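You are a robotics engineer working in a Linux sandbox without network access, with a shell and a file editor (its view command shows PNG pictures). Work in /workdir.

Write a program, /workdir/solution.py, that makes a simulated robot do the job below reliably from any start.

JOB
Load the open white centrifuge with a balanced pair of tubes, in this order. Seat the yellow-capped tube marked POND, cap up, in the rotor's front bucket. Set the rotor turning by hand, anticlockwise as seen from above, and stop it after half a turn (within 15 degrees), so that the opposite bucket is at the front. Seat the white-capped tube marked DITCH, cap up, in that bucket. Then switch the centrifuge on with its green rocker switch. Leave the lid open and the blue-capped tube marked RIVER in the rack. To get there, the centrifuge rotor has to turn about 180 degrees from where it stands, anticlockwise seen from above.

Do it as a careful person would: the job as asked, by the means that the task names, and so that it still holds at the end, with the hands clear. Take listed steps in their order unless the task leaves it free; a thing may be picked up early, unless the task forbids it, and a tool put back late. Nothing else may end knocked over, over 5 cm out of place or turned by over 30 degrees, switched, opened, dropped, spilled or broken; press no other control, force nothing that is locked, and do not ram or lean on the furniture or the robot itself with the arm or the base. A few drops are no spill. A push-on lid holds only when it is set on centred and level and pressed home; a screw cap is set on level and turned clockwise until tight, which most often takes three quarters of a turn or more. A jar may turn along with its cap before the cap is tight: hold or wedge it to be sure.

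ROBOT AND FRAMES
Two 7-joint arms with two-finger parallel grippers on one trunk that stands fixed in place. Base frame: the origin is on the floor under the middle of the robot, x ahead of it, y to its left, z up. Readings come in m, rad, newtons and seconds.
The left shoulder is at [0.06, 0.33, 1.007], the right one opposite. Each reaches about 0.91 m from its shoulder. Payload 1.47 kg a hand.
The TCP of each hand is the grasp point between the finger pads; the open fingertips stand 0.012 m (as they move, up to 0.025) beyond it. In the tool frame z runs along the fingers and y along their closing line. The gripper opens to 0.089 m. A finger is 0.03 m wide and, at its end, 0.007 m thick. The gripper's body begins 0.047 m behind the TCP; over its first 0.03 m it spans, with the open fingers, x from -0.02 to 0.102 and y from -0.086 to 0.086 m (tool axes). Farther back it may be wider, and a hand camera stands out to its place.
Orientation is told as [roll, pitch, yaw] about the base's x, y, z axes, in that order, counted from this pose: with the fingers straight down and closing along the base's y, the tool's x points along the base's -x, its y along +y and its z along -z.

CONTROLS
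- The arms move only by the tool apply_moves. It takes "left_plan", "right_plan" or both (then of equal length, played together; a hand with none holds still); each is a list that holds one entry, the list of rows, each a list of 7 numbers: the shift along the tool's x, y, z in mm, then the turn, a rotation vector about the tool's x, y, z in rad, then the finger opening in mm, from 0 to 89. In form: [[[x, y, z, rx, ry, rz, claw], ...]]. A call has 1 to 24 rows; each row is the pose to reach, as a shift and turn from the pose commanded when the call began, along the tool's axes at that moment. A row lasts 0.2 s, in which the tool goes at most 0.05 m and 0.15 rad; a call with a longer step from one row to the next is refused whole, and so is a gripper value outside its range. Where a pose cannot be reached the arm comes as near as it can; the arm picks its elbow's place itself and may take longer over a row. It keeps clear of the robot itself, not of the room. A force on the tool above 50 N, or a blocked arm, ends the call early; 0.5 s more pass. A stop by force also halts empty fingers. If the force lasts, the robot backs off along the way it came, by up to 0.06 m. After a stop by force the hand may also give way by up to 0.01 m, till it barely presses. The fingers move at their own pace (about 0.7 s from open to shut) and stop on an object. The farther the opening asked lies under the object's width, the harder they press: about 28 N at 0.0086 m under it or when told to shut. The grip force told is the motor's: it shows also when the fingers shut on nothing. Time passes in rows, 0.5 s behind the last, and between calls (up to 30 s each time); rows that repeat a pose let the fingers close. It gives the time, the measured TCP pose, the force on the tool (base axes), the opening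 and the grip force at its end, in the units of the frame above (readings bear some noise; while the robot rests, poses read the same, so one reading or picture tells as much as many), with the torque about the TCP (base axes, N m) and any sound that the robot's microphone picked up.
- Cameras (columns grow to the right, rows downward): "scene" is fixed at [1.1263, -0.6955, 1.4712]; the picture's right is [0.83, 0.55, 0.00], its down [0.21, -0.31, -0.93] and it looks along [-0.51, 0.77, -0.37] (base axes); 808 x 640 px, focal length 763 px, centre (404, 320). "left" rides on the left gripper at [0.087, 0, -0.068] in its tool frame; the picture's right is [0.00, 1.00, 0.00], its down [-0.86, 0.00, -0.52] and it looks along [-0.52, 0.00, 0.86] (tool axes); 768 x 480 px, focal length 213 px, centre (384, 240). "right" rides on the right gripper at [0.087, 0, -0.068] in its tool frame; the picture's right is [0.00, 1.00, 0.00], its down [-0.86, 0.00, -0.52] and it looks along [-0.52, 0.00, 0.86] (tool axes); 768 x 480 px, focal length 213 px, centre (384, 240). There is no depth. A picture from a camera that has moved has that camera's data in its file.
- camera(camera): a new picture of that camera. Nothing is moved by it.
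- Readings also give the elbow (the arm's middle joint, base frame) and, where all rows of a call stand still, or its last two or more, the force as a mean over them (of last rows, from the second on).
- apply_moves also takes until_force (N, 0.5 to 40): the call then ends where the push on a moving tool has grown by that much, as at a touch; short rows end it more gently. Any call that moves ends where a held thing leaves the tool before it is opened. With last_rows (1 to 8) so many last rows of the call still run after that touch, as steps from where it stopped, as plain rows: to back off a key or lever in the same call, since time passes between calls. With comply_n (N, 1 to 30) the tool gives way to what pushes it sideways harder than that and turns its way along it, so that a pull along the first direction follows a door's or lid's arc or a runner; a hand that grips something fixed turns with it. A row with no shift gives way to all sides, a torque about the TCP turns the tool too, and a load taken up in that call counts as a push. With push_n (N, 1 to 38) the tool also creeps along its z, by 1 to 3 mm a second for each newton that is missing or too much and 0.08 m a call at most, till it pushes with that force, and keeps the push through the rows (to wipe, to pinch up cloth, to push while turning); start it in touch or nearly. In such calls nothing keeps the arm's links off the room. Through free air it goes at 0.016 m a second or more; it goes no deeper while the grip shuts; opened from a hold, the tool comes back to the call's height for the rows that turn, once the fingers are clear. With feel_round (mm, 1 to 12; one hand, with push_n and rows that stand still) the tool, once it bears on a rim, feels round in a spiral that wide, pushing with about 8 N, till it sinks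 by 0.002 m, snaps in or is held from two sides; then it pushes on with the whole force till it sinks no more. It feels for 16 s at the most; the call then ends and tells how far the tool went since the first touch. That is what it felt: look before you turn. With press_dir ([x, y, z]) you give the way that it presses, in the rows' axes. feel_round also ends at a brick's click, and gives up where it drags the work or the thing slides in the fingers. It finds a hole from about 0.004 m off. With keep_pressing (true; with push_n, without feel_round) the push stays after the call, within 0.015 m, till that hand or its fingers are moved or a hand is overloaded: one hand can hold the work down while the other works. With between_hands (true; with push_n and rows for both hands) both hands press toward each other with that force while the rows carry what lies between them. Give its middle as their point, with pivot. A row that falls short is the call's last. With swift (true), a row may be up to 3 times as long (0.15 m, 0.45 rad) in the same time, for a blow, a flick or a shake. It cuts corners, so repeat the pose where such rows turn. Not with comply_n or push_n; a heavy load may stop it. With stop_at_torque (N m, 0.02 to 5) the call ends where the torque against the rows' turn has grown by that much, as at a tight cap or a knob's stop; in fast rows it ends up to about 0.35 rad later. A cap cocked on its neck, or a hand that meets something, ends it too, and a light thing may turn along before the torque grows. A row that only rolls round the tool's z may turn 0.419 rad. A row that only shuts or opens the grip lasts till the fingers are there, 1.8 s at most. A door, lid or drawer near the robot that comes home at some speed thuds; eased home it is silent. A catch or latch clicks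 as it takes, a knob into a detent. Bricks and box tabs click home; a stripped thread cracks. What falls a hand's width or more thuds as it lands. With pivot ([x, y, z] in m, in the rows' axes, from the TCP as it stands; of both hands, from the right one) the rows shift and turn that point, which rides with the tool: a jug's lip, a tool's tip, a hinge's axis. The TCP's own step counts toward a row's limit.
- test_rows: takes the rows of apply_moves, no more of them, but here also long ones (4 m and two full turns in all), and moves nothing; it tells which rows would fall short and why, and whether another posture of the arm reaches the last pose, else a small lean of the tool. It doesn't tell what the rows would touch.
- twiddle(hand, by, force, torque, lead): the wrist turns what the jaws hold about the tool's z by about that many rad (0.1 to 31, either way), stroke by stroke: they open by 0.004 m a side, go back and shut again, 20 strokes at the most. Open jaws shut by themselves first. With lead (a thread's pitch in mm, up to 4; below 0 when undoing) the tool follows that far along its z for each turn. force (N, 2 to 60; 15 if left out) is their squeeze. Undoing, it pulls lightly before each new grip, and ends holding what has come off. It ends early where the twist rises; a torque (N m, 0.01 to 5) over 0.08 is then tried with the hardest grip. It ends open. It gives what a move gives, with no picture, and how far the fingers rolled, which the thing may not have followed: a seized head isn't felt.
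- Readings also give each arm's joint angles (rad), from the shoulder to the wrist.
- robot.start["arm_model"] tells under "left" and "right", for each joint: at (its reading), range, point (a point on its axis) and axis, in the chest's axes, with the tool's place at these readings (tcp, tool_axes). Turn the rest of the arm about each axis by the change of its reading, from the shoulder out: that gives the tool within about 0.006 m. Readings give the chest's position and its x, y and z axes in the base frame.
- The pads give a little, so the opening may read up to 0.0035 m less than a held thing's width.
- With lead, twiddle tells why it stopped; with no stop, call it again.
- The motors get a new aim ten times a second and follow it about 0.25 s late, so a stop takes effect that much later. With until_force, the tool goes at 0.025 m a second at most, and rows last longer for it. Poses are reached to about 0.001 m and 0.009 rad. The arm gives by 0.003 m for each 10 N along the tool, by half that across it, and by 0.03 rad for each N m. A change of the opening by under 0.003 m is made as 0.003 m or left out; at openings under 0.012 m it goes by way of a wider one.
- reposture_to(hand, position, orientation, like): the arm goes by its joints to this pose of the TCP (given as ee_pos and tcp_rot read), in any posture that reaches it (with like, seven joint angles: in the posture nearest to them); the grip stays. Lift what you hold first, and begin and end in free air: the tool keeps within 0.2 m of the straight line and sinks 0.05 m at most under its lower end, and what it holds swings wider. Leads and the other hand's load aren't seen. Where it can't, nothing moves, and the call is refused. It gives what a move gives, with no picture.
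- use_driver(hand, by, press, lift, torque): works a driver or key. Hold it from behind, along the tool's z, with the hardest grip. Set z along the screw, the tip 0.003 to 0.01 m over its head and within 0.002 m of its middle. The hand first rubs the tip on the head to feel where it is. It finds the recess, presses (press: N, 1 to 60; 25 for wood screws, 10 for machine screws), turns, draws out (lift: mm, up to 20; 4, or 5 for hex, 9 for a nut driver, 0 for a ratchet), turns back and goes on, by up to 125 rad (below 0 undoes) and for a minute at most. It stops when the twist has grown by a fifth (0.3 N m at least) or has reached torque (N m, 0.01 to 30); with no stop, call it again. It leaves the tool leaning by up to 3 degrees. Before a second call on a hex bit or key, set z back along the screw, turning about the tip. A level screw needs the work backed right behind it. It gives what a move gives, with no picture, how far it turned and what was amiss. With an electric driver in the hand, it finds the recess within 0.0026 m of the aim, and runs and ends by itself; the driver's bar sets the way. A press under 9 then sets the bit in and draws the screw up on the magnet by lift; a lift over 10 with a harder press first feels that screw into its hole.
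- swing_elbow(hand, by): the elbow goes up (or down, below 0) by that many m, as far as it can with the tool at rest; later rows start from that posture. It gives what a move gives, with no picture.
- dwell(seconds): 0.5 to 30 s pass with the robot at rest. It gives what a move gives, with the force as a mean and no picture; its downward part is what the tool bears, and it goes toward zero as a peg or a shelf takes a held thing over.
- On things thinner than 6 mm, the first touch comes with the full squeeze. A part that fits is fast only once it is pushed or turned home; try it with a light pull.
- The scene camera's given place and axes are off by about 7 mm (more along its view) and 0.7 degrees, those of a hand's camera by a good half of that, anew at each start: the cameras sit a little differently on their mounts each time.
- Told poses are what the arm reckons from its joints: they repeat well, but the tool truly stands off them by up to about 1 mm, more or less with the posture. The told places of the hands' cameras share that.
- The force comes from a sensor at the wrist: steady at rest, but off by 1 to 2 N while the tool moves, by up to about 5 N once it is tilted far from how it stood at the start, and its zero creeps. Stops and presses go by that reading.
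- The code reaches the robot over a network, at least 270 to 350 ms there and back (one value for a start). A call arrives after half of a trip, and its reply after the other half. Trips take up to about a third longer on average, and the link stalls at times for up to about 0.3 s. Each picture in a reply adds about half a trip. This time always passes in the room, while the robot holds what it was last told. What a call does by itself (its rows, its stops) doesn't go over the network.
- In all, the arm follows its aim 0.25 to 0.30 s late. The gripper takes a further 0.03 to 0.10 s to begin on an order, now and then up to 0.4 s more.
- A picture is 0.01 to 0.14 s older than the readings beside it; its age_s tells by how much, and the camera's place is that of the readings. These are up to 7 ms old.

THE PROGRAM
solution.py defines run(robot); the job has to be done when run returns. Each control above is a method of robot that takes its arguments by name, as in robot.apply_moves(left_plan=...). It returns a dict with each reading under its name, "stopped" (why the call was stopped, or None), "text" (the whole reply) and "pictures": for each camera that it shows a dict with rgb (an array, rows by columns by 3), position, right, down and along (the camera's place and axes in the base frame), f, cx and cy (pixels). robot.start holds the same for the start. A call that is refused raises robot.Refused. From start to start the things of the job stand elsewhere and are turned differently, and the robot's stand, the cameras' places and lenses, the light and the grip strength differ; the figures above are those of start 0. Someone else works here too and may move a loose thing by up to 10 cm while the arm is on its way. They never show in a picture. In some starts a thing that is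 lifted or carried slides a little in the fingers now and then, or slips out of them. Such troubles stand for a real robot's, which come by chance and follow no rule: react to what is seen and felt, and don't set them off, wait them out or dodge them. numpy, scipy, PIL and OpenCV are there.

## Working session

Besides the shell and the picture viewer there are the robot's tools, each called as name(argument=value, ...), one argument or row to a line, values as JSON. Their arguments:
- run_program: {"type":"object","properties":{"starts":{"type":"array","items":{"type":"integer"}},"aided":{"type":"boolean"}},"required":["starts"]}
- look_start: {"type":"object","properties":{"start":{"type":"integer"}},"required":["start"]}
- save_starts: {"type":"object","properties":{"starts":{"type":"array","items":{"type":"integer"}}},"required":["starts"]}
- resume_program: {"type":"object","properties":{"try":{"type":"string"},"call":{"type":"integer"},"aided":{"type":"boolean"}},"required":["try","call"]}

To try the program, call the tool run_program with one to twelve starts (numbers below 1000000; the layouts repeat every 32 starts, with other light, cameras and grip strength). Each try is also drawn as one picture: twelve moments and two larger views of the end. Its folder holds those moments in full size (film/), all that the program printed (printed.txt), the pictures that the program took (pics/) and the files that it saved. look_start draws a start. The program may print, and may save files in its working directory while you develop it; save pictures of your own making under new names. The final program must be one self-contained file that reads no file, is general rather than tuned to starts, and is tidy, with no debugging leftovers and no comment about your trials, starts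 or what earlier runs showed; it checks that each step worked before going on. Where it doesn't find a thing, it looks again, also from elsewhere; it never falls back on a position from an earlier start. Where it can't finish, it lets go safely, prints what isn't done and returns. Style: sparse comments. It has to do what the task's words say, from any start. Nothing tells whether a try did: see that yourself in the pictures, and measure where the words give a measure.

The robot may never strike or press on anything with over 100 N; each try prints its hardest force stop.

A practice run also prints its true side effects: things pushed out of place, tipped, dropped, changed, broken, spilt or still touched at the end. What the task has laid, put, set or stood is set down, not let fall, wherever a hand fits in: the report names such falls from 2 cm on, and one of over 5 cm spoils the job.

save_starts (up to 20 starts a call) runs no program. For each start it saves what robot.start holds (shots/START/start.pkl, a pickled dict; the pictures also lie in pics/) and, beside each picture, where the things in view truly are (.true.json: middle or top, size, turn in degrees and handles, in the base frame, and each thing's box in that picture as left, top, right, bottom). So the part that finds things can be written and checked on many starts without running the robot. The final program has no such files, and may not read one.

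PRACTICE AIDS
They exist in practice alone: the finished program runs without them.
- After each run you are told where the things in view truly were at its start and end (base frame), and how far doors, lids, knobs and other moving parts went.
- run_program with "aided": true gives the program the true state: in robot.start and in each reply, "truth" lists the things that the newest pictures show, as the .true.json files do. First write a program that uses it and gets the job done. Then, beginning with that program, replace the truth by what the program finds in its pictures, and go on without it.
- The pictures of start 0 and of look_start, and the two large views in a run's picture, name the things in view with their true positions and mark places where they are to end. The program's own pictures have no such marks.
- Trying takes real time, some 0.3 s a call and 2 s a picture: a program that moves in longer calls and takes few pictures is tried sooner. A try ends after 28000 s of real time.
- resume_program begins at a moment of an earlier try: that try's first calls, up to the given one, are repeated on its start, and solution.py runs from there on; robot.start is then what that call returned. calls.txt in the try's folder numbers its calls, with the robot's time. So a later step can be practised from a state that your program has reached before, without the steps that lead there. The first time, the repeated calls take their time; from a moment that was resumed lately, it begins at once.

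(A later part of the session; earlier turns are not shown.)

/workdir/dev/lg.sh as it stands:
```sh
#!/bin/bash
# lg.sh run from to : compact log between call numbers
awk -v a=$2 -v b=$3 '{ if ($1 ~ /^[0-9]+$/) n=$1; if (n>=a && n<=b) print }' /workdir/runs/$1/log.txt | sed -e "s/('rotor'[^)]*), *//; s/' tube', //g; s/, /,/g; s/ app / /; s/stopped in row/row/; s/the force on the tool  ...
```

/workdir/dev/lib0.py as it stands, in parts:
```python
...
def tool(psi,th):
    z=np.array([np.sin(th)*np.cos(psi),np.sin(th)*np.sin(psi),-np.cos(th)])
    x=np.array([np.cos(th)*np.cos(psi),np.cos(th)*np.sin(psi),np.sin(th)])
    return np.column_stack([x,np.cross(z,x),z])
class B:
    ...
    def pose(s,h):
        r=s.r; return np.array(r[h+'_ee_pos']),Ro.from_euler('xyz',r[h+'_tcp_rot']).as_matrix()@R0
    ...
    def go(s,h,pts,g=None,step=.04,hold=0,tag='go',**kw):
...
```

View /tmp/m1.png

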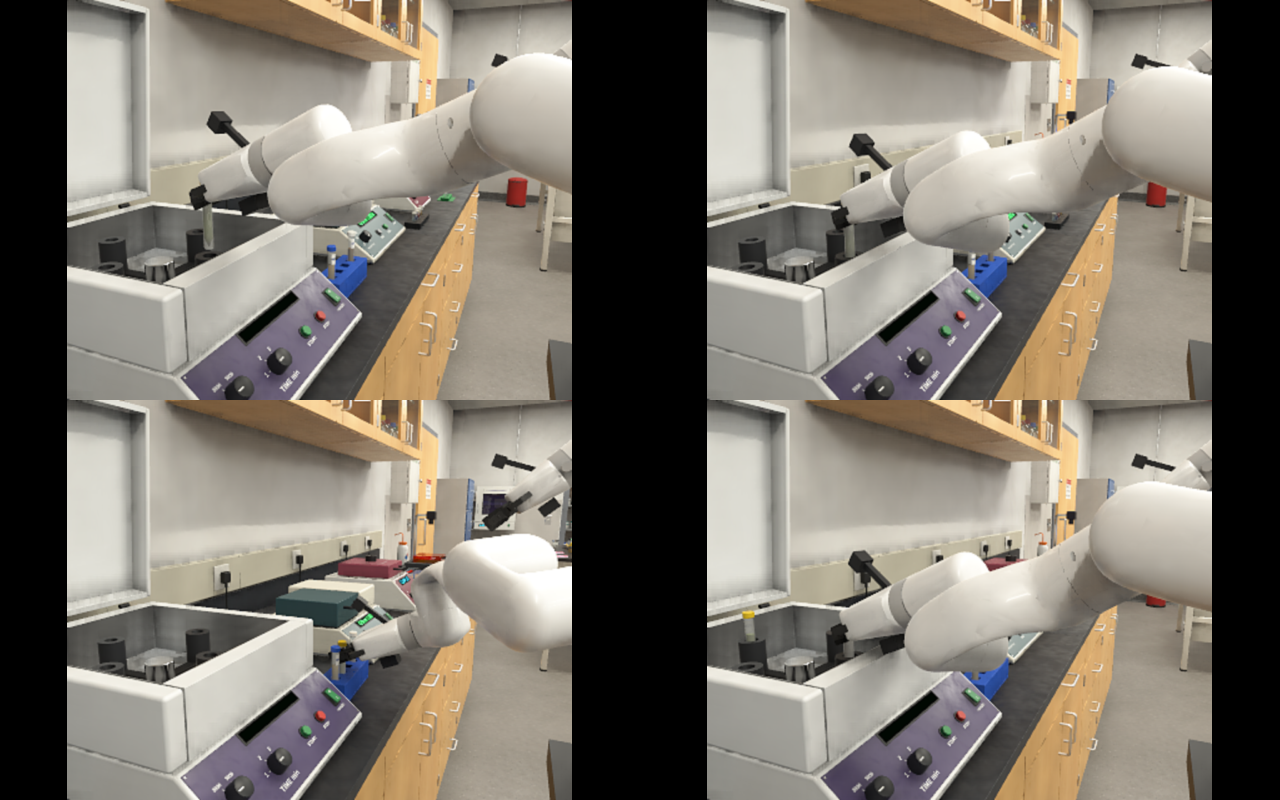

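```bash
cd /workdir
cp solution.py dev/solution_016.py
python3 - <<'E'
import json,glob
f=sorted(glob.glob('/workdir/shots/*/pics/*scene*.true.json')+glob.glob('/workdir/shots/*/*scene*.true.json'))[0]
for t in json.load(open(f)) if isinstance(json.load(open(f)),list) else json.load(open(f))['things']:
    if 'tube' in t['name']: print(t)
E
cat dev/lib0.py > solution.py; cat >> solution.py <<'E'
def run(robot):
    b=B(robot); h='left'; out=open('log.txt','w')
    import builtins
    def quiet(*a): pass
    globals()['print']=quiet
    for psi,th,xs in ((0,64,(.740,.732,.728,.725,.722,.719,.716)),(-14,64,(.728,.725,.722,.719,.716)),(0,82,(.730,.72,.714,.710,.706)),(0,55,(.73,.72))):
        R=tool(D(psi),D(th))
        for x in xs:
            z0=1.175 if th>70 else 1.14
            b.go(h,[([x,.215,z0],R)],g=16,step=.02)
            b.go(h,[([x,.215,z0],R)],g=16,step=.02)
            b.go(h,[([x,.215,1.095 if th<70 else 1.11],R)],step=.003,until_force=3)
            p,Rm=b.pose(h)
            builtins.print(psi,th,x,p,'%.1f'%np.degrees(np.arccos(-Rm[2,2])),b.r['left_wrist_force'],bool(b.r['stopped']),file=out,flush=True)
            b.go(h,[([x,.215,z0+.01],R)],step=.02)
E
```

```text
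{'name': 'centrifuge tube', 'centre': [0.64, -0.138, 0.973], 'size': [0.02, 0.02, 0.118], 'yaw': -90.0, 'tilt': 0, 'foot_top_z': [0.914, 1.032], 'box': [308, 444, 328, 511]}
{'name': 'centrifuge tube', 'centre': [0.64, -0.222, 0.973], 'size': [0.02, 0.02, 0.118], 'yaw': -90.0, 'tilt': 0, 'foot_top_z': [0.914, 1.032], 'box': [255, 480, 278, 553]}
{'name': 'centrifuge tube', 'centre': [0.64, -0.096, 0.973], 'size': [0.02, 0.02, 0.118], 'yaw': -90.0, 'tilt': 0, 'foot_top_z': [0.914, 1.032], 'box': [332, 428, 350, 493]}
{'name': 'tube rack', 'centre': [0.64, -0.159, 0.935], 'size': [0.19, 0.064, 0.05], 'yaw': -90.0, 'tilt': 0, 'foot_top_z': [0.91, 0.96], 'box': [226, 468, 382, 584]}
```

resume_program(
  try="016_start6",
  call=6,
  aided=true,
)

```text
start 6: the program ran to its end; ended at 159 s after 76 calls; force stops 0; side effects: none; picture: runs/017_start6/film.png
truly, at the start (base frame, m): centrifuge tube middle [0.628, -0.159, 0.973], turned -90.0 degrees; centrifuge rotor middle [0.84, 0.17, 1.041], turned to 0.0 degrees (shut 0.0, open 180.0); centrifuge tube middle [0.628, -0.243, 0.973], turned -90.0 degrees; centrifuge power switch middle [0.576, 0.005, 0.975], turned to -7.0 degrees (shut -7.0, open 7.0); centrifuge tube middle [0.628, -0.117, 0.973], turned -90.0 degrees; tube rack middle [0.628, -0.18, 0.935], turned -90.0 degrees; centrifuge stop button middle [0.568, 0.08, 0.968], slid to -0.0 (shut 0.0, open 0.004); centrifuge start button middle [0.568, 0.14, 0.968], slid to -0.0 (shut 0.0, open 0.004); centrifuge time dial middle [0.562, 0.24, 0.972], turned to 0.0 degrees (shut 0.0, open 180.0)
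truly, at the end (base frame, m): centrifuge tube middle [0.628, -0.159, 0.973], turned -90.0 degrees; centrifuge front bucket top [0.73, 0.17, 1.02], turned -90.0 degrees; centrifuge rotor middle [0.84, 0.17, 1.041], turned to 0.0 degrees (shut 0.0, open 180.0); centrifuge tube middle [0.628, -0.243, 0.973], turned -90.0 degrees; centrifuge back bucket top [0.95, 0.17, 1.02], turned -90.0 degrees; centrifuge power switch middle [0.576, 0.005, 0.975], turned to -7.0 degrees (shut -7.0, open 7.0); centrifuge time dial middle [0.562, 0.24, 0.972], turned to 0.0 degrees (shut 0.0, open 180.0); centrifuge start button middle [0.568, 0.14, 0.968], slid to -0.0 (shut 0.0, open 0.004); centrifuge speed dial middle [0.57, 0.33, 0.978], turned to 0.0 degrees (shut 0.0, open 180.0); centrifuge stop button middle [0.568, 0.08, 0.968], slid to -0.0 (shut 0.0, open 0.004); centrifuge tube middle [0.628, -0.117, 0.973], turned -90.0 degrees; centrifuge bench top drawer middle [0.721, 0.15, 0.753], slid to 0.0 (shut 0.0, open 0.4); centrifuge lid middle [1.081, 0.17, 1.323], turned to 85.0 degrees (shut 0.0, open 85.0)
truly, parts that move: centrifuge rotor turns from 0 (shut) to 180 (open) degrees: 0 at the start, 0 to 0 on the way, 0 at the end; centrifuge power switch turns from -7 (shut) to 7 (open) degrees: -7 at the start, -7 to -7 on the way, -7 at the end; centrifuge stop button slides from 0 (shut) to 4 (open) mm: -0 at the start, -0 to -0 on the way, -0 at the end; centrifuge start button slides from 0 (shut) to 4 (open) mm: -0 at the start, -0 to -0 on the way, -0 at the end; centrifuge time dial turns from 0 (shut) to 180 (open) degrees: 0 at the start, 0 to 0 on the way, 0 at the end; centrifuge speed dial turns from 0 (shut) to 180 (open) degrees: 0 at the start, 0 to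 0 on the way, 0 at the end; centrifuge lid turns from 0 (shut) to 85 (open) degrees: 85 at the start, 85 to 85 on the way, 85 at the end; centrifuge bench top drawer slides from 0 (shut) to 400 (open) mm: 0 at the start, 0 to 0 on the way, 0 at the end
```

```bash
cd /workdir; cat runs/017_start6/log.txt
```

```text
0 64 0.74 [0.74   0.2151 1.1248] 64.1 [0.7, -0.3, 0.9] True
0 64 0.732 [0.7318 0.2146 1.1227] 64.1 [-1.9, -0.1, 0.1] True
0 64 0.728 [0.7275 0.2155 1.1137] 63.7 [-0.4, -0.3, -0.2] True
0 64 0.725 [0.7248 0.215  1.1086] 64.1 [-0.1, -0.1, 0.2] True
0 64 0.722 [0.7224 0.2148 1.107 ] 63.6 [0.8, -0.6, 0.9] True
0 64 0.719 [0.7189 0.2155 1.1068] 63.6 [0.7, -0.2, 0.6] True
0 64 0.716 [0.7157 0.2151 1.1067] 63.6 [0.7, -0.3, 0.8] True
-14 64 0.728 [0.7276 0.2161 1.1246] 63.9 [0.3, -0.3, -0.1] True
-14 64 0.725 [0.7249 0.2144 1.1239] 64.2 [0.0, -0.4, -0.2] True
-14 64 0.722 [0.7212 0.2151 1.1145] 63.8 [-0.2, -0.5, -0.4] True
-14 64 0.719 [0.7191 0.2152 1.1098] 64.0 [-0.5, -0.6, -0.3] True
-14 64 0.716 [0.7169 0.2141 1.1073] 63.9 [0.2, -0.5, 0.3] True
0 82 0.73 [0.7296 0.2147 1.1544] 81.9 [0.0, -0.2, -0.5] True
0 82 0.72 [0.7201 0.2158 1.1253] 81.9 [0.0, -0.3, -0.3] True
0 82 0.714 [0.7141 0.2155 1.125 ] 81.8 [0.4, -0.3, -0.3] True
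0 82 0.71 [0.7105 0.2159 1.1249] 82.0 [0.1, -0.4, -0.1] True
0 82 0.706 [0.7054 0.2147 1.1244] 81.9 [0.0, -0.3, -0.2] True
0 55 0.73 [0.7302 0.2147 1.1032] 54.5 [-0.1, -0.2, 0.2] True
0 55 0.72 [0.72   0.2149 1.0981] 54.6 [0.3, -0.4, -0.1] True
```

```bash
cd /workdir; dev/lg.sh 016_start6 176 400 | grep -v "find_rotor\|-> None\|find_cap" | sed 's/ q \[[^]]*\]//; s/(\[0.953,0.17,1.079\],0),//; s/,(\[0.619,-0.116,0.973\],0)//' | cut -c1-110 | grep -E "pic|STOP|^[<>]" | head -70
```

```text
 176 pic left [([0.73,0.171,1.161],0)]
 178 t394.9 l [0.7289,0.167,1.128] R(h-14 t66) F [0.3,0.1,1.5] w 0.0155 STOP row 16 (left hand): until
 180 pic left [([0.731,0.168,1.16],0)]
 182 t402.4 l [0.7312,0.1738,1.1754] R(h-14 t66) F [-0.2,-0.5,0.0] w 0.0155 STOP row 8 (left hand): until
 184 pic left [([0.733,0.174,1.161],0)]
 186 t410.4 l [0.7261,0.171,1.1281] R(h-13 t66) F [0.1,-0.3,0.2] w 0.0155 STOP row 16 (left hand): until
 188 pic left [([0.726,0.17,1.162],1)]
 190 t417.2 l [0.7318,0.1695,1.1753] R(h-14 t66) F [-0.3,-0.6,-0.3] w 0.0155 STOP row 8 (left hand): until
 192 pic left [([0.734,0.168,1.162],0)]
 194 t425.9 l [0.7288,0.1736,1.1274] R(h-14 t65) F [-0.4,0.3,-0.1] w 0.0155 STOP row 16 (left hand): until
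 196 pic left [([0.953,0.168,1.079],0),([0.73,0.174,1.161],0)]
 198 t434.8 l [0.7278,0.1685,1.1277] R(h-14 t66) F [-0.2,-0.1,0.2] w 0.0155 STOP row 16 (left hand): until
 200 pic left [([0.953,0.169,1.079],0),([0.729,0.168,1.161],0)]
 202 t441.3 l [0.7324,0.1728,1.1755] R(h-14 t66) F [0.1,-0.1,0.2] w 0.0155 STOP row 8 (left hand): until
 204 pic left [([0.953,0.169,1.079],0),([0.734,0.172,1.161],0)]
 206 t449.1 l [0.7264,0.1723,1.1276] R(h-14 t66) F [-0.1,-0.9,0.0] w 0.0155 STOP row 16 (left hand): until
 208 pic left [([0.953,0.169,1.079],0),([0.728,0.173,1.161],1)]
 211 t458.4 l [0.73,0.1671,1.1755] R(h-13 t65) F [-0.2,-0.2,0.5] w 0.0155 STOP row 8 (left hand): until
 213 pic left [([0.953,0.169,1.079],0),([0.732,0.167,1.16],0)]
 215 t467.1 l [0.7289,0.1715,1.1264] R(h-13 t65) F [-0.2,-0.8,0.3] w 0.0155 STOP row 16 (left hand): until
< lower_in False
> put_back (left)
> lower_in (left,white,fn,0.0460,-0.3249)
 218 pic left [([0.953,0.169,1.079],0),([0.628,-0.241,1.03],11)]
 220 pic left [([0.953,0.169,1.079],0),([0.649,-0.249,1.029],11)]
 222 pic left [([0.953,0.169,1.079],0),([0.638,-0.24,1.029],11)]
 224 pic left [([0.953,0.169,1.079],0),([0.637,-0.255,1.03],11)]
 226 pic left [([0.953,0.169,1.079],0),([0.649,-0.247,1.029],11)]
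 228 t490.4 l [0.6221,-0.2421,1.0271] R(h-18 t65) F [0.0,-0.3,-0.3] w 0.0155 STOP row 15 (left hand): until
 230 pic left [([0.953,0.169,1.079],0),([0.63,-0.243,1.029],13)]
 232 t497.1 l [0.6221,-0.2418,1.0551] R(h-19 t65) F [0.0,-0.6,0.4] w 0.0155 STOP row 6 (left hand): until
 234 pic left [([0.953,0.169,1.079],0),([0.629,-0.244,1.029],12)]
 236 t502.5 l [0.6219,-0.2451,1.0556] R(h-18 t65) F [0.3,-0.5,0.3] w 0.0155 STOP row 6 (left hand): until
 238 pic left [([0.953,0.169,1.079],0),([0.629,-0.247,1.029],13)]
 241 t510.1 l [0.6139,-0.235,1.0561] R(h-19 t76) F [0.2,-0.7,0.5] w 0.0155 STOP row 11 (left hand): until
 243 pic left [([0.953,0.169,1.079],0),([0.627,-0.239,1.034],5)]
 248 t530.0 l [0.6074,-0.239,1.0328] R(h-19 t69) F [0.3,-0.8,-0.1] w 0.0155 STOP row 13 (left hand): until
 250 pic left [([0.953,0.169,1.079],0),([0.616,-0.241,1.034],12),([0.615,-0.113,0.973],0)]
 252 t538.0 l [0.6135,-0.2405,1.0556] R(h-19 t79) F [0.1,-0.5,0.4] w 0.0155 STOP row 11 (left hand): until
 254 pic left [([0.953,0.169,1.079],0),([0.629,-0.245,1.035],2),([0.615,-0.113,0.973],0)]
 257 t545.6 l [0.6098,-0.2344,1.0551] R(h-18 t79) F [0.0,-0.7,0.5] w 0.0155 STOP row 12 (left hand): until
 259 pic left [([0.953,0.169,1.079],0),([0.624,-0.239,1.034],2),([0.615,-0.113,0.973],0)]
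 262 t553.5 l [0.608,-0.2414,1.0547] R(h-19 t82) F [-0.3,-0.8,0.0] w 0.0155 STOP row 12 (left hand): until
< lower_in False
 264 t557.8 l [0.6086,-0.2404,1.0545] R(h-19 t82) F [0.2,-0.7,0.1] w 0.0155 STOP row 9 (left hand): until
 268 pic left [([0.953,0.169,1.079],0),([0.569,-0.366,0.919],89),([0.615,-0.113,0.973],0)]
 270 pic left [([0.953,0.169,1.079],0),([0.569,-0.366,0.919],89),([0.615,-0.113,0.973],0)]
 272 pic left [([0.953,0.169,1.079],0),([0.569,-0.366,0.919],89),([0.615,-0.113,0.973],0)]
 274 pic left [([0.953,0.169,1.079],0),([0.569,-0.366,0.919],89),([0.615,-0.113,0.973],0)]
 276 pic left [([0.953,0.169,1.079],0),([0.569,-0.366,0.919],89),([0.615,-0.113,0.973],0)]
 278 pic left [([0.953,0.169,1.079],0),([0.569,-0.366,0.919],89),([0.615,-0.113,0.973],0)]
 280 pic left [([0.953,0.169,1.079],0),([0.569,-0.366,0.919],89),([0.615,-0.113,0.973],0)]
 282 pic left [([0.953,0.169,1.079],0),([0.569,-0.366,0.919],89),([0.615,-0.113,0.973],0)]
> withdraw ()
```

```bash
cd /workdir; dev/lg.sh 016_start5 7 50 | grep -v "find_rotor\|mount_e" | cut -c1-150 | head -75
```

```text
 7 t15.6 r [0.2567,-0.4043,1.1995] R(h-20 t41) F [0.6,0.1,-0.5] w 0.0888 q [-0.5,-1.4,0.0,2.5,0.1,1.3,-0.1] 
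 8 pic right [([0.323,-0.406,0.973],0),([0.264,-0.466,0.973],0),([0.353,-0.377,0.973],0)]
 find_rack () -> (0.9722,Frame([ 0.3084 -0.4216 0.9111] 45.2))
 find_cap (yellow) -> [0.3226,-0.4069,1.0331]
 find_cap (white) -> [0.2635,-0.4661,1.0331]
 find_tubes () -> {yellow: [0.3226,-0.4069,1.0331],white: [0.2635,-0.4661,1.0331],blue: [0.3528,-0.377,1.0331]}
> plan_grasp ([0.3226,-0.4069,1.0331],([0.2635,-0.4661,1.0331],[0.3528,-0.377,1.0331]))
< plan_grasp (right,R(h-35 t30),0.0340,False)
 9 t17.9 r [0.3187,-0.4044,1.2012] R(h-35 t30) F [0.4,0.1,0.6] w 0.0319 q [-0.7,-1.1,0.2,2.3,0.1,1.4,0.1] 
> take (right,yellow,[0.3226,-0.4069,1.0331],R(h-35 t30),0.0340,[0.0,0.0,0.069])
 10 t19.6 r [0.3176,-0.4041,1.0763] R(h-35 t30) F [0.1,0.2,0.1] w 0.0319 q [-0.6,-1.3,0.3,2.7,0.2,1.1,0.1] 
 11 pic right [([0.323,-0.406,0.973],0),([0.264,-0.466,0.973],0),([0.353,-0.377,0.973],0)]
 find_cap (yellow) -> [0.3235,-0.407,1.033]
 12 t21.3 r [0.3202,-0.4033,1.0778] R(h-35 t30) F [0.4,0.0,0.0] w 0.0319 q [-0.6,-1.2,0.3,2.7,0.2,1.1,0.1] 
 13 t22.4 r [0.319,-0.4043,1.076] R(h-35 t30) F [0.1,0.2,-0.2] w 0.0319 q [-0.6,-1.3,0.3,2.7,0.2,1.1,0.1] 
 14 t28.1 r [0.3193,-0.4048,1.0078] R(h-35 t30) F [0.0,0.0,0.1] w 0.0319 q [-0.5,-1.3,0.3,2.9,0.3,1.0,0.2] 
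 15 pic right [([0.323,-0.406,0.973],0),([0.264,-0.466,0.973],0),([0.353,-0.377,0.973],0)]
 find_cap (yellow) -> [0.3239,-0.4067,1.0325]
 16 t31.6 r [0.3232,-0.4056,1.0002] R(h-35 t30) F [-0.1,0.4,0.0] w 0.024 q [-0.5,-1.3,0.4,2.9,0.3,1.0,0.2] 
 17 t33.2 r [0.3232,-0.4056,1.0001] R(h-35 t30) F [-0.1,0.2,-0.1] w 0.0161 q [-0.5,-1.3,0.4,2.9,0.3,1.0,0.2] 
< take True
 18 t35.1 r [0.3234,-0.4061,1.0699] R(h-35 t30) F [0.1,0.1,-0.3] w 0.0161 q [-0.6,-1.2,0.3,2.7,0.2,1.1,0.1] 
> lower_in (right,yellow,fn,0.0650,-0.3490)
 19 t40.4 r [0.7061,-0.3258,1.1898] R(h-20 t30) F [0.1,0.2,0.1] w 0.0161 q [-0.6,0.4,0.9,1.2,-0.6,1.2,0.6] 
 20 pic right [([0.706,-0.326,1.162],0),([0.264,-0.466,0.973],0),([0.353,-0.377,0.973],0)]
 find_cap (yellow) -> [0.7074,-0.3267,1.2217]
 find_foot () -> [0.7074,-0.3267,1.1037]
 21 t42.4 r [0.7051,-0.3252,1.1848] R(h-20 t30) F [0.4,-0.1,0.1] w 0.0161 q [-0.6,0.4,0.9,1.3,-0.6,1.2,0.6] 
 22 t47.4 r [0.7057,-0.3259,1.1152] R(h-20 t30) F [0.4,0.2,1.0] w 0.0161 q [-0.7,0.3,0.9,1.5,-0.6,1.0,0.7] STOP row 19 (right hand): until
< lower_in True
 23 t49.1 r [0.7057,-0.3259,1.1152] R(h-20 t30) F [0.3,0.2,0.5] w 0.0437 q [-0.7,0.3,0.9,1.5,-0.6,1.0,0.7] 
 24 t51.4 r [0.7058,-0.3264,1.2009] R(h-20 t30) F [0.1,0.3,0.1] w 0.0437 q [-0.5,0.4,0.9,1.2,-0.6,1.3,0.6] 
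 25 t53.3 r [0.6897,-0.3088,1.2054] R(h-45 t50) F [0.2,0.8,0.4] w 0.0888 q [-0.4,0.2,0.7,1.4,-1.0,1.2,1.3] 
 26 pic right [([0.708,-0.326,1.079],1),([0.264,-0.466,0.973],0),([0.353,-0.377,0.973],0)]
 find_cap (yellow) -> [0.7066,-0.3257,1.1406]
 find_cap (white) -> None
 find_cap (white) -> None
 find_cap (white) -> None
 find_cap (white) -> None
> stroke (-0.0037,0.7854)
 27 t55.9 r [0.6911,-0.3125,1.1231] R(h-37 t38) F [0.0,0.6,0.1] w 0.0619 q [-0.5,0.2,0.8,1.6,-0.8,1.1,1.2] 
 28 t61.6 r [0.7033,-0.3227,1.0923] R(h-37 t38) F [-0.1,0.1,0.3] w 0.0619 q [-0.5,0.3,0.8,1.6,-0.8,1.0,1.2] 
 29 t63.1 r [0.7033,-0.3227,1.0926] R(h-37 t38) F [0.4,0.4,0.1] w 0.048 q [-0.5,0.3,0.8,1.6,-0.8,1.0,1.2] 
 30 t67.9 r [0.6697,-0.4003,1.0939] R(h-37 t38) F [1.5,1.4,0.1] w 0.048 q [-0.7,0.1,0.7,1.8,-0.6,0.8,1.0] 
 31 t69.4 r [0.6697,-0.4003,1.0939] R(h-37 t38) F [0.3,0.2,0.1] w 0.066 q [-0.7,0.1,0.7,1.8,-0.6,0.8,1.0] 
 32 t71.3 r [0.6414,-0.3794,1.168] R(h-37 t38) F [0.2,0.1,0.1] w 0.066 q [-0.7,-0.0,0.7,1.7,-0.5,1.0,0.9] 
 33 t72.4 r [0.6411,-0.3784,1.2014] R(h-37 t38) F [0.6,0.3,-0.1] w 0.066 q [-0.7,-0.0,0.7,1.6,-0.5,1.0,0.8] 
 34 t73.9 r [0.69,-0.3092,1.2059] R(h-45 t50) F [0.6,0.2,0.3] w 0.0888 q [-0.4,0.2,0.8,1.4,-1.0,1.3,1.3] 
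 35 pic right [([0.676,-0.404,1.079],0),([0.264,-0.466,0.973],0),([0.353,-0.377,0.973],0)]
 find_cap (yellow) -> None
 find_cap (yellow) -> [0.676,-0.4043,1.1388]
 find_cap (white) -> None
 find_cap (white) -> None
 find_cap (white) -> None
 find_cap (white) -> None
> stroke (-0.7820,0.7854)
 36 t76.6 r [0.7683,-0.2811,1.1224] R(h-37 t38) F [0.6,0.3,0.0] w 0.0619 q [-0.3,0.6,0.8,1.1,-1.0,1.3,1.2] 
 37 t82.3 r [0.7801,-0.2902,1.0928] R(h-37 t38) F [-0.1,0.4,0.4] w 0.0619 q [-0.3,0.6,0.8,1.1,-1.0,1.2,1.2] 
 38 t83.8 r [0.7801,-0.2901,1.093] R(h-37 t38) F [0.0,0.4,0.1] w 0.048 q [-0.3,0.6,0.8,1.1,-1.0,1.2,1.2] 
 39 t92.0 r [0.6702,-0.4003,1.0933] R(h-37 t38) F [1.5,1.1,0.1] w 0.048 q [-0.8,0.1,0.9,1.8,-0.7,0.8,1.0] 
 40 t93.5 r [0.6703,-0.4003,1.0933] R(h-37 t38) F [0.5,0.6,0.1] w 0.066 q [-0.8,0.1,0.9,1.8,-0.7,0.8,1.0] 
 41 t95.4 r [0.6417,-0.3792,1.1685] R(h-37 t38) F [0.4,0.1,0.2] w 0.066 q [-0.8,-0.0,0.9,1.7,-0.5,0.9,0.9] 
 42 t96.5 r [0.642,-0.3793,1.1998] R(h-37 t38) F [0.5,0.4,0.1] w 0.066 q [-0.8,-0.0,0.9,1.6,-0.5,1.0,0.8] 
 43 t98.2 r [0.6901,-0.3077,1.206] R(h-45 t50) F [0.3,0.4,-0.2] w 0.0888 q [-0.5,0.3,1.0,1.4,-1.1,1.3,1.4] 
 44 pic right [([0.786,-0.511,1.079],0),([0.264,-0.466,0.973],0),([0.353,-0.377,0.973],0)]
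 find_cap (yellow) -> None
 find_cap (yellow) -> [0.7853,-0.5119,1.1393]
 find_cap (white) -> None
 find_cap (white) -> None
 find_cap (white) -> None
 find_cap (white) -> None
> stroke (-0.7862,0.0024)
 45 t100.9 r [0.7685,-0.2823,1.1224] R(h-37 t38) F [0.6,0.2,-0.5] w 0.0619 q [-0.3,0.6,0.9,1.1,-1.1,1.3,1.2] 
 46 t106.6 r [0.7809,-0.2907,1.0929] R(h-37 t38) F [0.3,0.5,0.1] w 0.0619 q [-0.3,0.7,0.9,1.1,-1.2,1.3,1.2] 
 47 t108.1 r [0.7809,-0.2904,1.093] R(h-37 t38) F [0.5,0.4,0.4] w 0.048 q [-0.3,0.7,0.9,1.1,-1.2,1.3,1.2] 
```

```bash
cd /workdir; dev/lg.sh 016_start15 7 62 | grep -v "find_rotor\|mount_e" | cut -c1-150 | head -75
```

```text
 7 t15.1 l [0.6769,-0.1161,1.1993] R(h-30 t55) F [0.7,0.2,0.4] w 0.0888 q [0.6,0.4,-0.0,1.3,-0.2,0.5,0.3] 
 8 pic left [([0.775,-0.159,0.973],0),([0.775,-0.243,0.973],0),([0.775,-0.117,0.973],0)]
 find_rack () -> (0.7582,Frame([ 0.7748 -0.1798 0.9087] 89.8))
 find_cap (yellow) -> [0.7758,-0.1591,1.0307]
 find_cap (white) -> [0.7762,-0.2434,1.0308]
 find_tubes () -> {yellow: [0.7758,-0.1591,1.0307],white: [0.7762,-0.2434,1.0308],blue: [0.775,-0.1168,1.0307]}
> plan_grasp ([0.7758,-0.1591,1.0307],([0.7762,-0.2434,1.0308],[0.775,-0.1168,1.0307]))
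< plan_grasp (right,R(h-0 t66),0.0450,True)
 9 t20.3 l [0.3334,0.2902,1.2951] R(h-0 t50) F [0.0,-0.1,0.0] w 0.0888 q [0.6,-1.1,-0.1,2.2,-0.5,1.2,0.5] 
 10 t24.3 r [0.7658,-0.1593,1.1985] R(h-0 t66) F [0.5,0.3,0.3] w 0.032 q [0.0,0.3,0.2,1.6,-1.0,0.3,1.0] 
> take (right,yellow,[0.7758,-0.1591,1.0307],R(h-0 t66),0.0450,[0.0,0.0,0.08])
 11 t26.7 r [0.7675,-0.158,1.0696] R(h-0 t66) F [0.4,0.1,0.2] w 0.032 q [0.2,0.4,0.0,1.6,-1.7,0.2,1.8] 
 12 pic right [([0.775,-0.159,0.973],0),([0.775,-0.243,0.973],0),([0.775,-0.117,0.973],0)]
 find_cap (yellow) -> [0.7756,-0.1578,1.0308]
 13 t28.2 r [0.7662,-0.1582,1.0696] R(h-0 t66) F [0.5,0.3,0.3] w 0.032 q [0.2,0.4,0.0,1.7,-1.7,0.2,1.8] 
 14 t33.9 r [0.7666,-0.1583,0.9893] R(h-0 t66) F [0.4,0.0,0.3] w 0.032 q [0.2,0.5,0.0,1.7,-2.1,0.2,2.2] 
 15 pic right [([0.775,-0.159,0.973],0),([0.775,-0.243,0.973],0),([0.775,-0.117,0.973],0)]
 find_cap (yellow) -> [0.7748,-0.1579,1.0313]
 16 t36.7 r [0.7729,-0.1572,0.9875] R(h-0 t66) F [0.4,0.3,0.4] w 0.0239 q [0.2,0.5,0.0,1.6,-2.1,0.2,2.2] 
 17 t38.2 r [0.7728,-0.1571,0.9879] R(h-0 t66) F [0.2,0.4,0.4] w 0.0156 q [0.2,0.5,0.0,1.6,-2.1,0.2,2.2] 
< take True
 18 t40.0 r [0.7726,-0.157,1.0575] R(h-0 t66) F [0.5,0.3,-0.1] w 0.0156 q [0.2,0.4,-0.0,1.6,-1.7,0.2,1.8] 
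> hand_over (right,yellow)
 19 t44.0 r [0.6062,-0.1233,1.2144] R(h59 t66) F [-0.2,0.1,0.2] w 0.0156 q [-1.5,0.6,2.0,2.0,0.4,0.5,-1.0] 
 20 t48.3 l [0.5969,-0.0177,1.2546] R(h-84 t66) F [0.5,-0.5,0.0] w 0.032 q [2.4,-0.9,-1.4,1.5,-0.1,0.8,-0.8] 
> take (left,yellow,[0.6075,-0.1206,1.2576],R(h-84 t66),0.0040,[-0.0034,0.0348,-0.0],0.0100)
 21 t49.7 l [0.6031,-0.0776,1.2573] R(h-84 t66) F [0.0,-0.7,0.2] w 0.032 q [2.6,-0.9,-1.5,1.3,-0.2,0.8,-0.8] 
 22 pic left [([0.607,-0.122,1.199],0),([0.775,-0.243,0.973],0),([0.775,-0.117,0.973],0)]
 find_cap (yellow) -> [0.6084,-0.1214,1.2576]
 23 t52.0 l [0.6047,-0.0776,1.2566] R(h-84 t66) F [0.1,-0.7,0.1] w 0.032 q [2.7,-0.9,-1.5,1.3,-0.2,0.8,-0.8] 
 24 t53.0 l [0.6036,-0.0778,1.2576] R(h-84 t66) F [0.3,-0.3,0.3] w 0.032 q [2.6,-0.9,-1.5,1.3,-0.2,0.8,-0.8] 
 25 t58.7 l [0.6085,-0.1114,1.2585] R(h-84 t66) F [0.4,0.8,1.1] w 0.032 q [2.8,-0.9,-1.6,1.2,-0.2,0.8,-0.8] 
 26 pic left [([0.607,-0.122,1.199],0),([0.775,-0.243,0.973],0),([0.775,-0.117,0.973],0)]
 find_cap (yellow) -> [0.6088,-0.1222,1.257]
 27 t60.8 l [0.6077,-0.1127,1.2577] R(h-84 t66) F [1.4,0.8,2.4] w 0.0276 q [2.8,-0.9,-1.6,1.2,-0.2,0.8,-0.8] 
 28 t62.2 l [0.6068,-0.1141,1.2565] R(h-84 t65) F [0.3,-0.5,0.0] w 0.02 q [2.8,-0.9,-1.6,1.2,-0.2,0.8,-0.8] 
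< take True
 29 t63.7 r [0.6061,-0.1228,1.2142] R(h59 t66) F [-0.3,0.1,0.2] w 0.032 q [-1.5,0.6,2.0,2.0,0.4,0.5,-1.0] 
 30 t64.7 r [0.6064,-0.1208,1.1777] R(h60 t66) F [-0.3,0.2,0.4] w 0.032 q [-1.4,0.6,1.9,2.1,0.4,0.4,-1.1] 
 31 t65.8 r [0.6058,-0.124,1.1788] R(h60 t66) F [-0.1,0.3,0.0] w 0.032 q [-1.5,0.6,1.9,2.1,0.4,0.4,-1.1] 
 32 t67.2 r [0.606,-0.1243,1.1788] R(h59 t66) F [-0.2,-0.4,-0.1] w 0.0156 q [-1.5,0.6,1.9,2.1,0.4,0.4,-1.1] 
 33 t68.6 l [0.6077,-0.1136,1.2569] R(h-85 t65) F [0.1,-0.6,0.2] w 0.0324 q [2.8,-0.9,-1.6,1.2,-0.2,0.8,-0.8] 
 34 t69.7 l [0.6076,-0.1204,1.2291] R(h-84 t66) F [0.0,-0.5,0.0] w 0.0324 q [2.8,-0.9,-1.6,1.3,-0.2,0.7,-0.8] 
 35 t71.3 l [0.6081,-0.1201,1.2289] R(h-84 t65) F [1.1,-0.4,0.3] w 0.0156 q [2.8,-0.9,-1.6,1.3,-0.2,0.7,-0.8] 
 36 t72.7 r [0.6065,-0.1244,1.1792] R(h60 t66) F [-0.3,-0.1,0.0] w 0.04 q [-1.5,0.6,1.9,2.1,0.4,0.4,-1.1] 
 37 t74.7 r [0.5603,-0.2016,1.1792] R(h59 t66) F [0.1,0.0,0.1] w 0.04 q [-1.8,0.8,2.1,2.2,0.3,0.5,-1.1] 
< hand_over True
> lower_in (left,yellow,fn,0.0650,-0.2188)
 38 t78.5 l [0.7815,0.1686,1.1918] R(h-13 t66) F [0.6,-0.2,0.3] w 0.0156 q [2.8,-0.4,-2.5,1.6,-0.8,0.1,0.6] 
 39 pic left [([0.783,0.168,1.162],1),([0.775,-0.243,0.973],0),([0.775,-0.117,0.973],0)]
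 find_cap (yellow) -> [0.7839,0.1692,1.2201]
 find_foot () -> [0.7848,0.1675,1.1022]
 40 t80.3 l [0.7794,0.1693,1.1849] R(h-13 t65) F [0.5,-0.4,0.1] w 0.0156 q [2.8,-0.4,-2.5,1.6,-0.8,0.1,0.6] 
 41 t84.8 l [0.7787,0.1686,1.125] R(h-12 t65) F [0.1,-0.2,1.2] w 0.0156 q [2.6,-0.5,-2.3,1.6,-1.4,0.2,1.1] STOP row 17 (left hand): until
 42 t86.8 l [0.7783,0.1698,1.1914] R(h-12 t65) F [0.7,-0.2,0.2] w 0.0156 q [2.5,-0.5,-2.2,1.5,-1.1,0.3,0.8] 
 43 pic left [([0.779,0.17,1.162],0),([0.775,-0.243,0.973],0),([0.775,-0.117,0.973],0)]
 find_cap (yellow) -> [0.7814,0.1698,1.2201]
 find_foot () -> [0.7814,0.1698,1.1021]
 44 t88.6 l [0.7789,0.1684,1.1848] R(h-12 t65) F [0.5,-0.4,0.2] w 0.0156 q [2.5,-0.5,-2.2,1.6,-1.1,0.3,0.8] 
 45 t93.0 l [0.7789,0.1703,1.125] R(h-12 t65) F [0.7,0.2,1.8] w 0.0156 q [2.6,-0.5,-2.3,1.6,-1.4,0.2,1.0] STOP row 17 (left hand): until
 46 t95.1 l [0.7787,0.1719,1.1913] R(h-12 t65) F [0.6,-0.3,0.2] w 0.0156 q [2.5,-0.5,-2.1,1.5,-1.1,0.3,0.8] 
 47 pic left [([0.78,0.17,1.162],1),([0.775,-0.243,0.973],0),([0.775,-0.117,0.973],0)]
 find_cap (yellow) -> [0.7814,0.1705,1.22]
 find_foot () -> [0.7814,0.1705,1.102]
 48 t96.8 l [0.7804,0.1657,1.1846] R(h-12 t65) F [0.4,-0.8,0.3] w 0.0156 q [2.5,-0.5,-2.2,1.5,-1.2,0.3,0.8] 
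 49 t98.0 l [0.7789,0.1671,1.185] R(h-13 t65) F [0.2,-0.4,0.2] w 0.0156 q [2.5,-0.5,-2.1,1.5,-1.1,0.3,0.8] 
 50 t102.5 l [0.7791,0.1675,1.1249] R(h-12 t65) F [0.2,0.2,2.1] w 0.0156 q [2.6,-0.5,-2.3,1.6,-1.4,0.2,1.1] STOP row 17 (left hand): until
 51 t104.5 l [0.7797,0.1682,1.1913] R(h-12 t65) F [0.6,-0.3,0.0] w 0.0156 q [2.5,-0.5,-2.1,1.5,-1.1,0.3,0.8] 
 52 pic left [([0.78,0.168,1.162],1),([0.775,-0.243,0.973],0),([0.775,-0.117,0.973],0)]
 find_cap (yellow) -> [0.782,0.1678,1.22]
 find_foot () -> [0.782,0.1678,1.102]
 53 t106.3 l [0.7817,0.1716,1.1846] R(h-12 t65) F [0.4,-0.8,0.3] w 0.0156 q [2.5,-0.5,-2.1,1.5,-1.2,0.3,0.8] 
 54 t108.8 l [0.7814,0.1729,1.173] R(h-12 t65) F [0.3,-0.4,1.0] w 0.0156 q [2.5,-0.5,-2.2,1.6,-1.2,0.2,0.8] STOP row 8 (left hand): until
 55 t110.2 l [0.7824,0.1736,1.1914] R(h-13 t65) F [0.3,-0.6,0.3] w 0.0156 q [2.5,-0.5,-2.1,1.5,-1.1,0.3,0.8] 
 56 pic left [([0.783,0.173,1.162],0),([0.775,-0.243,0.973],0),([0.775,-0.117,0.973],0)]
```

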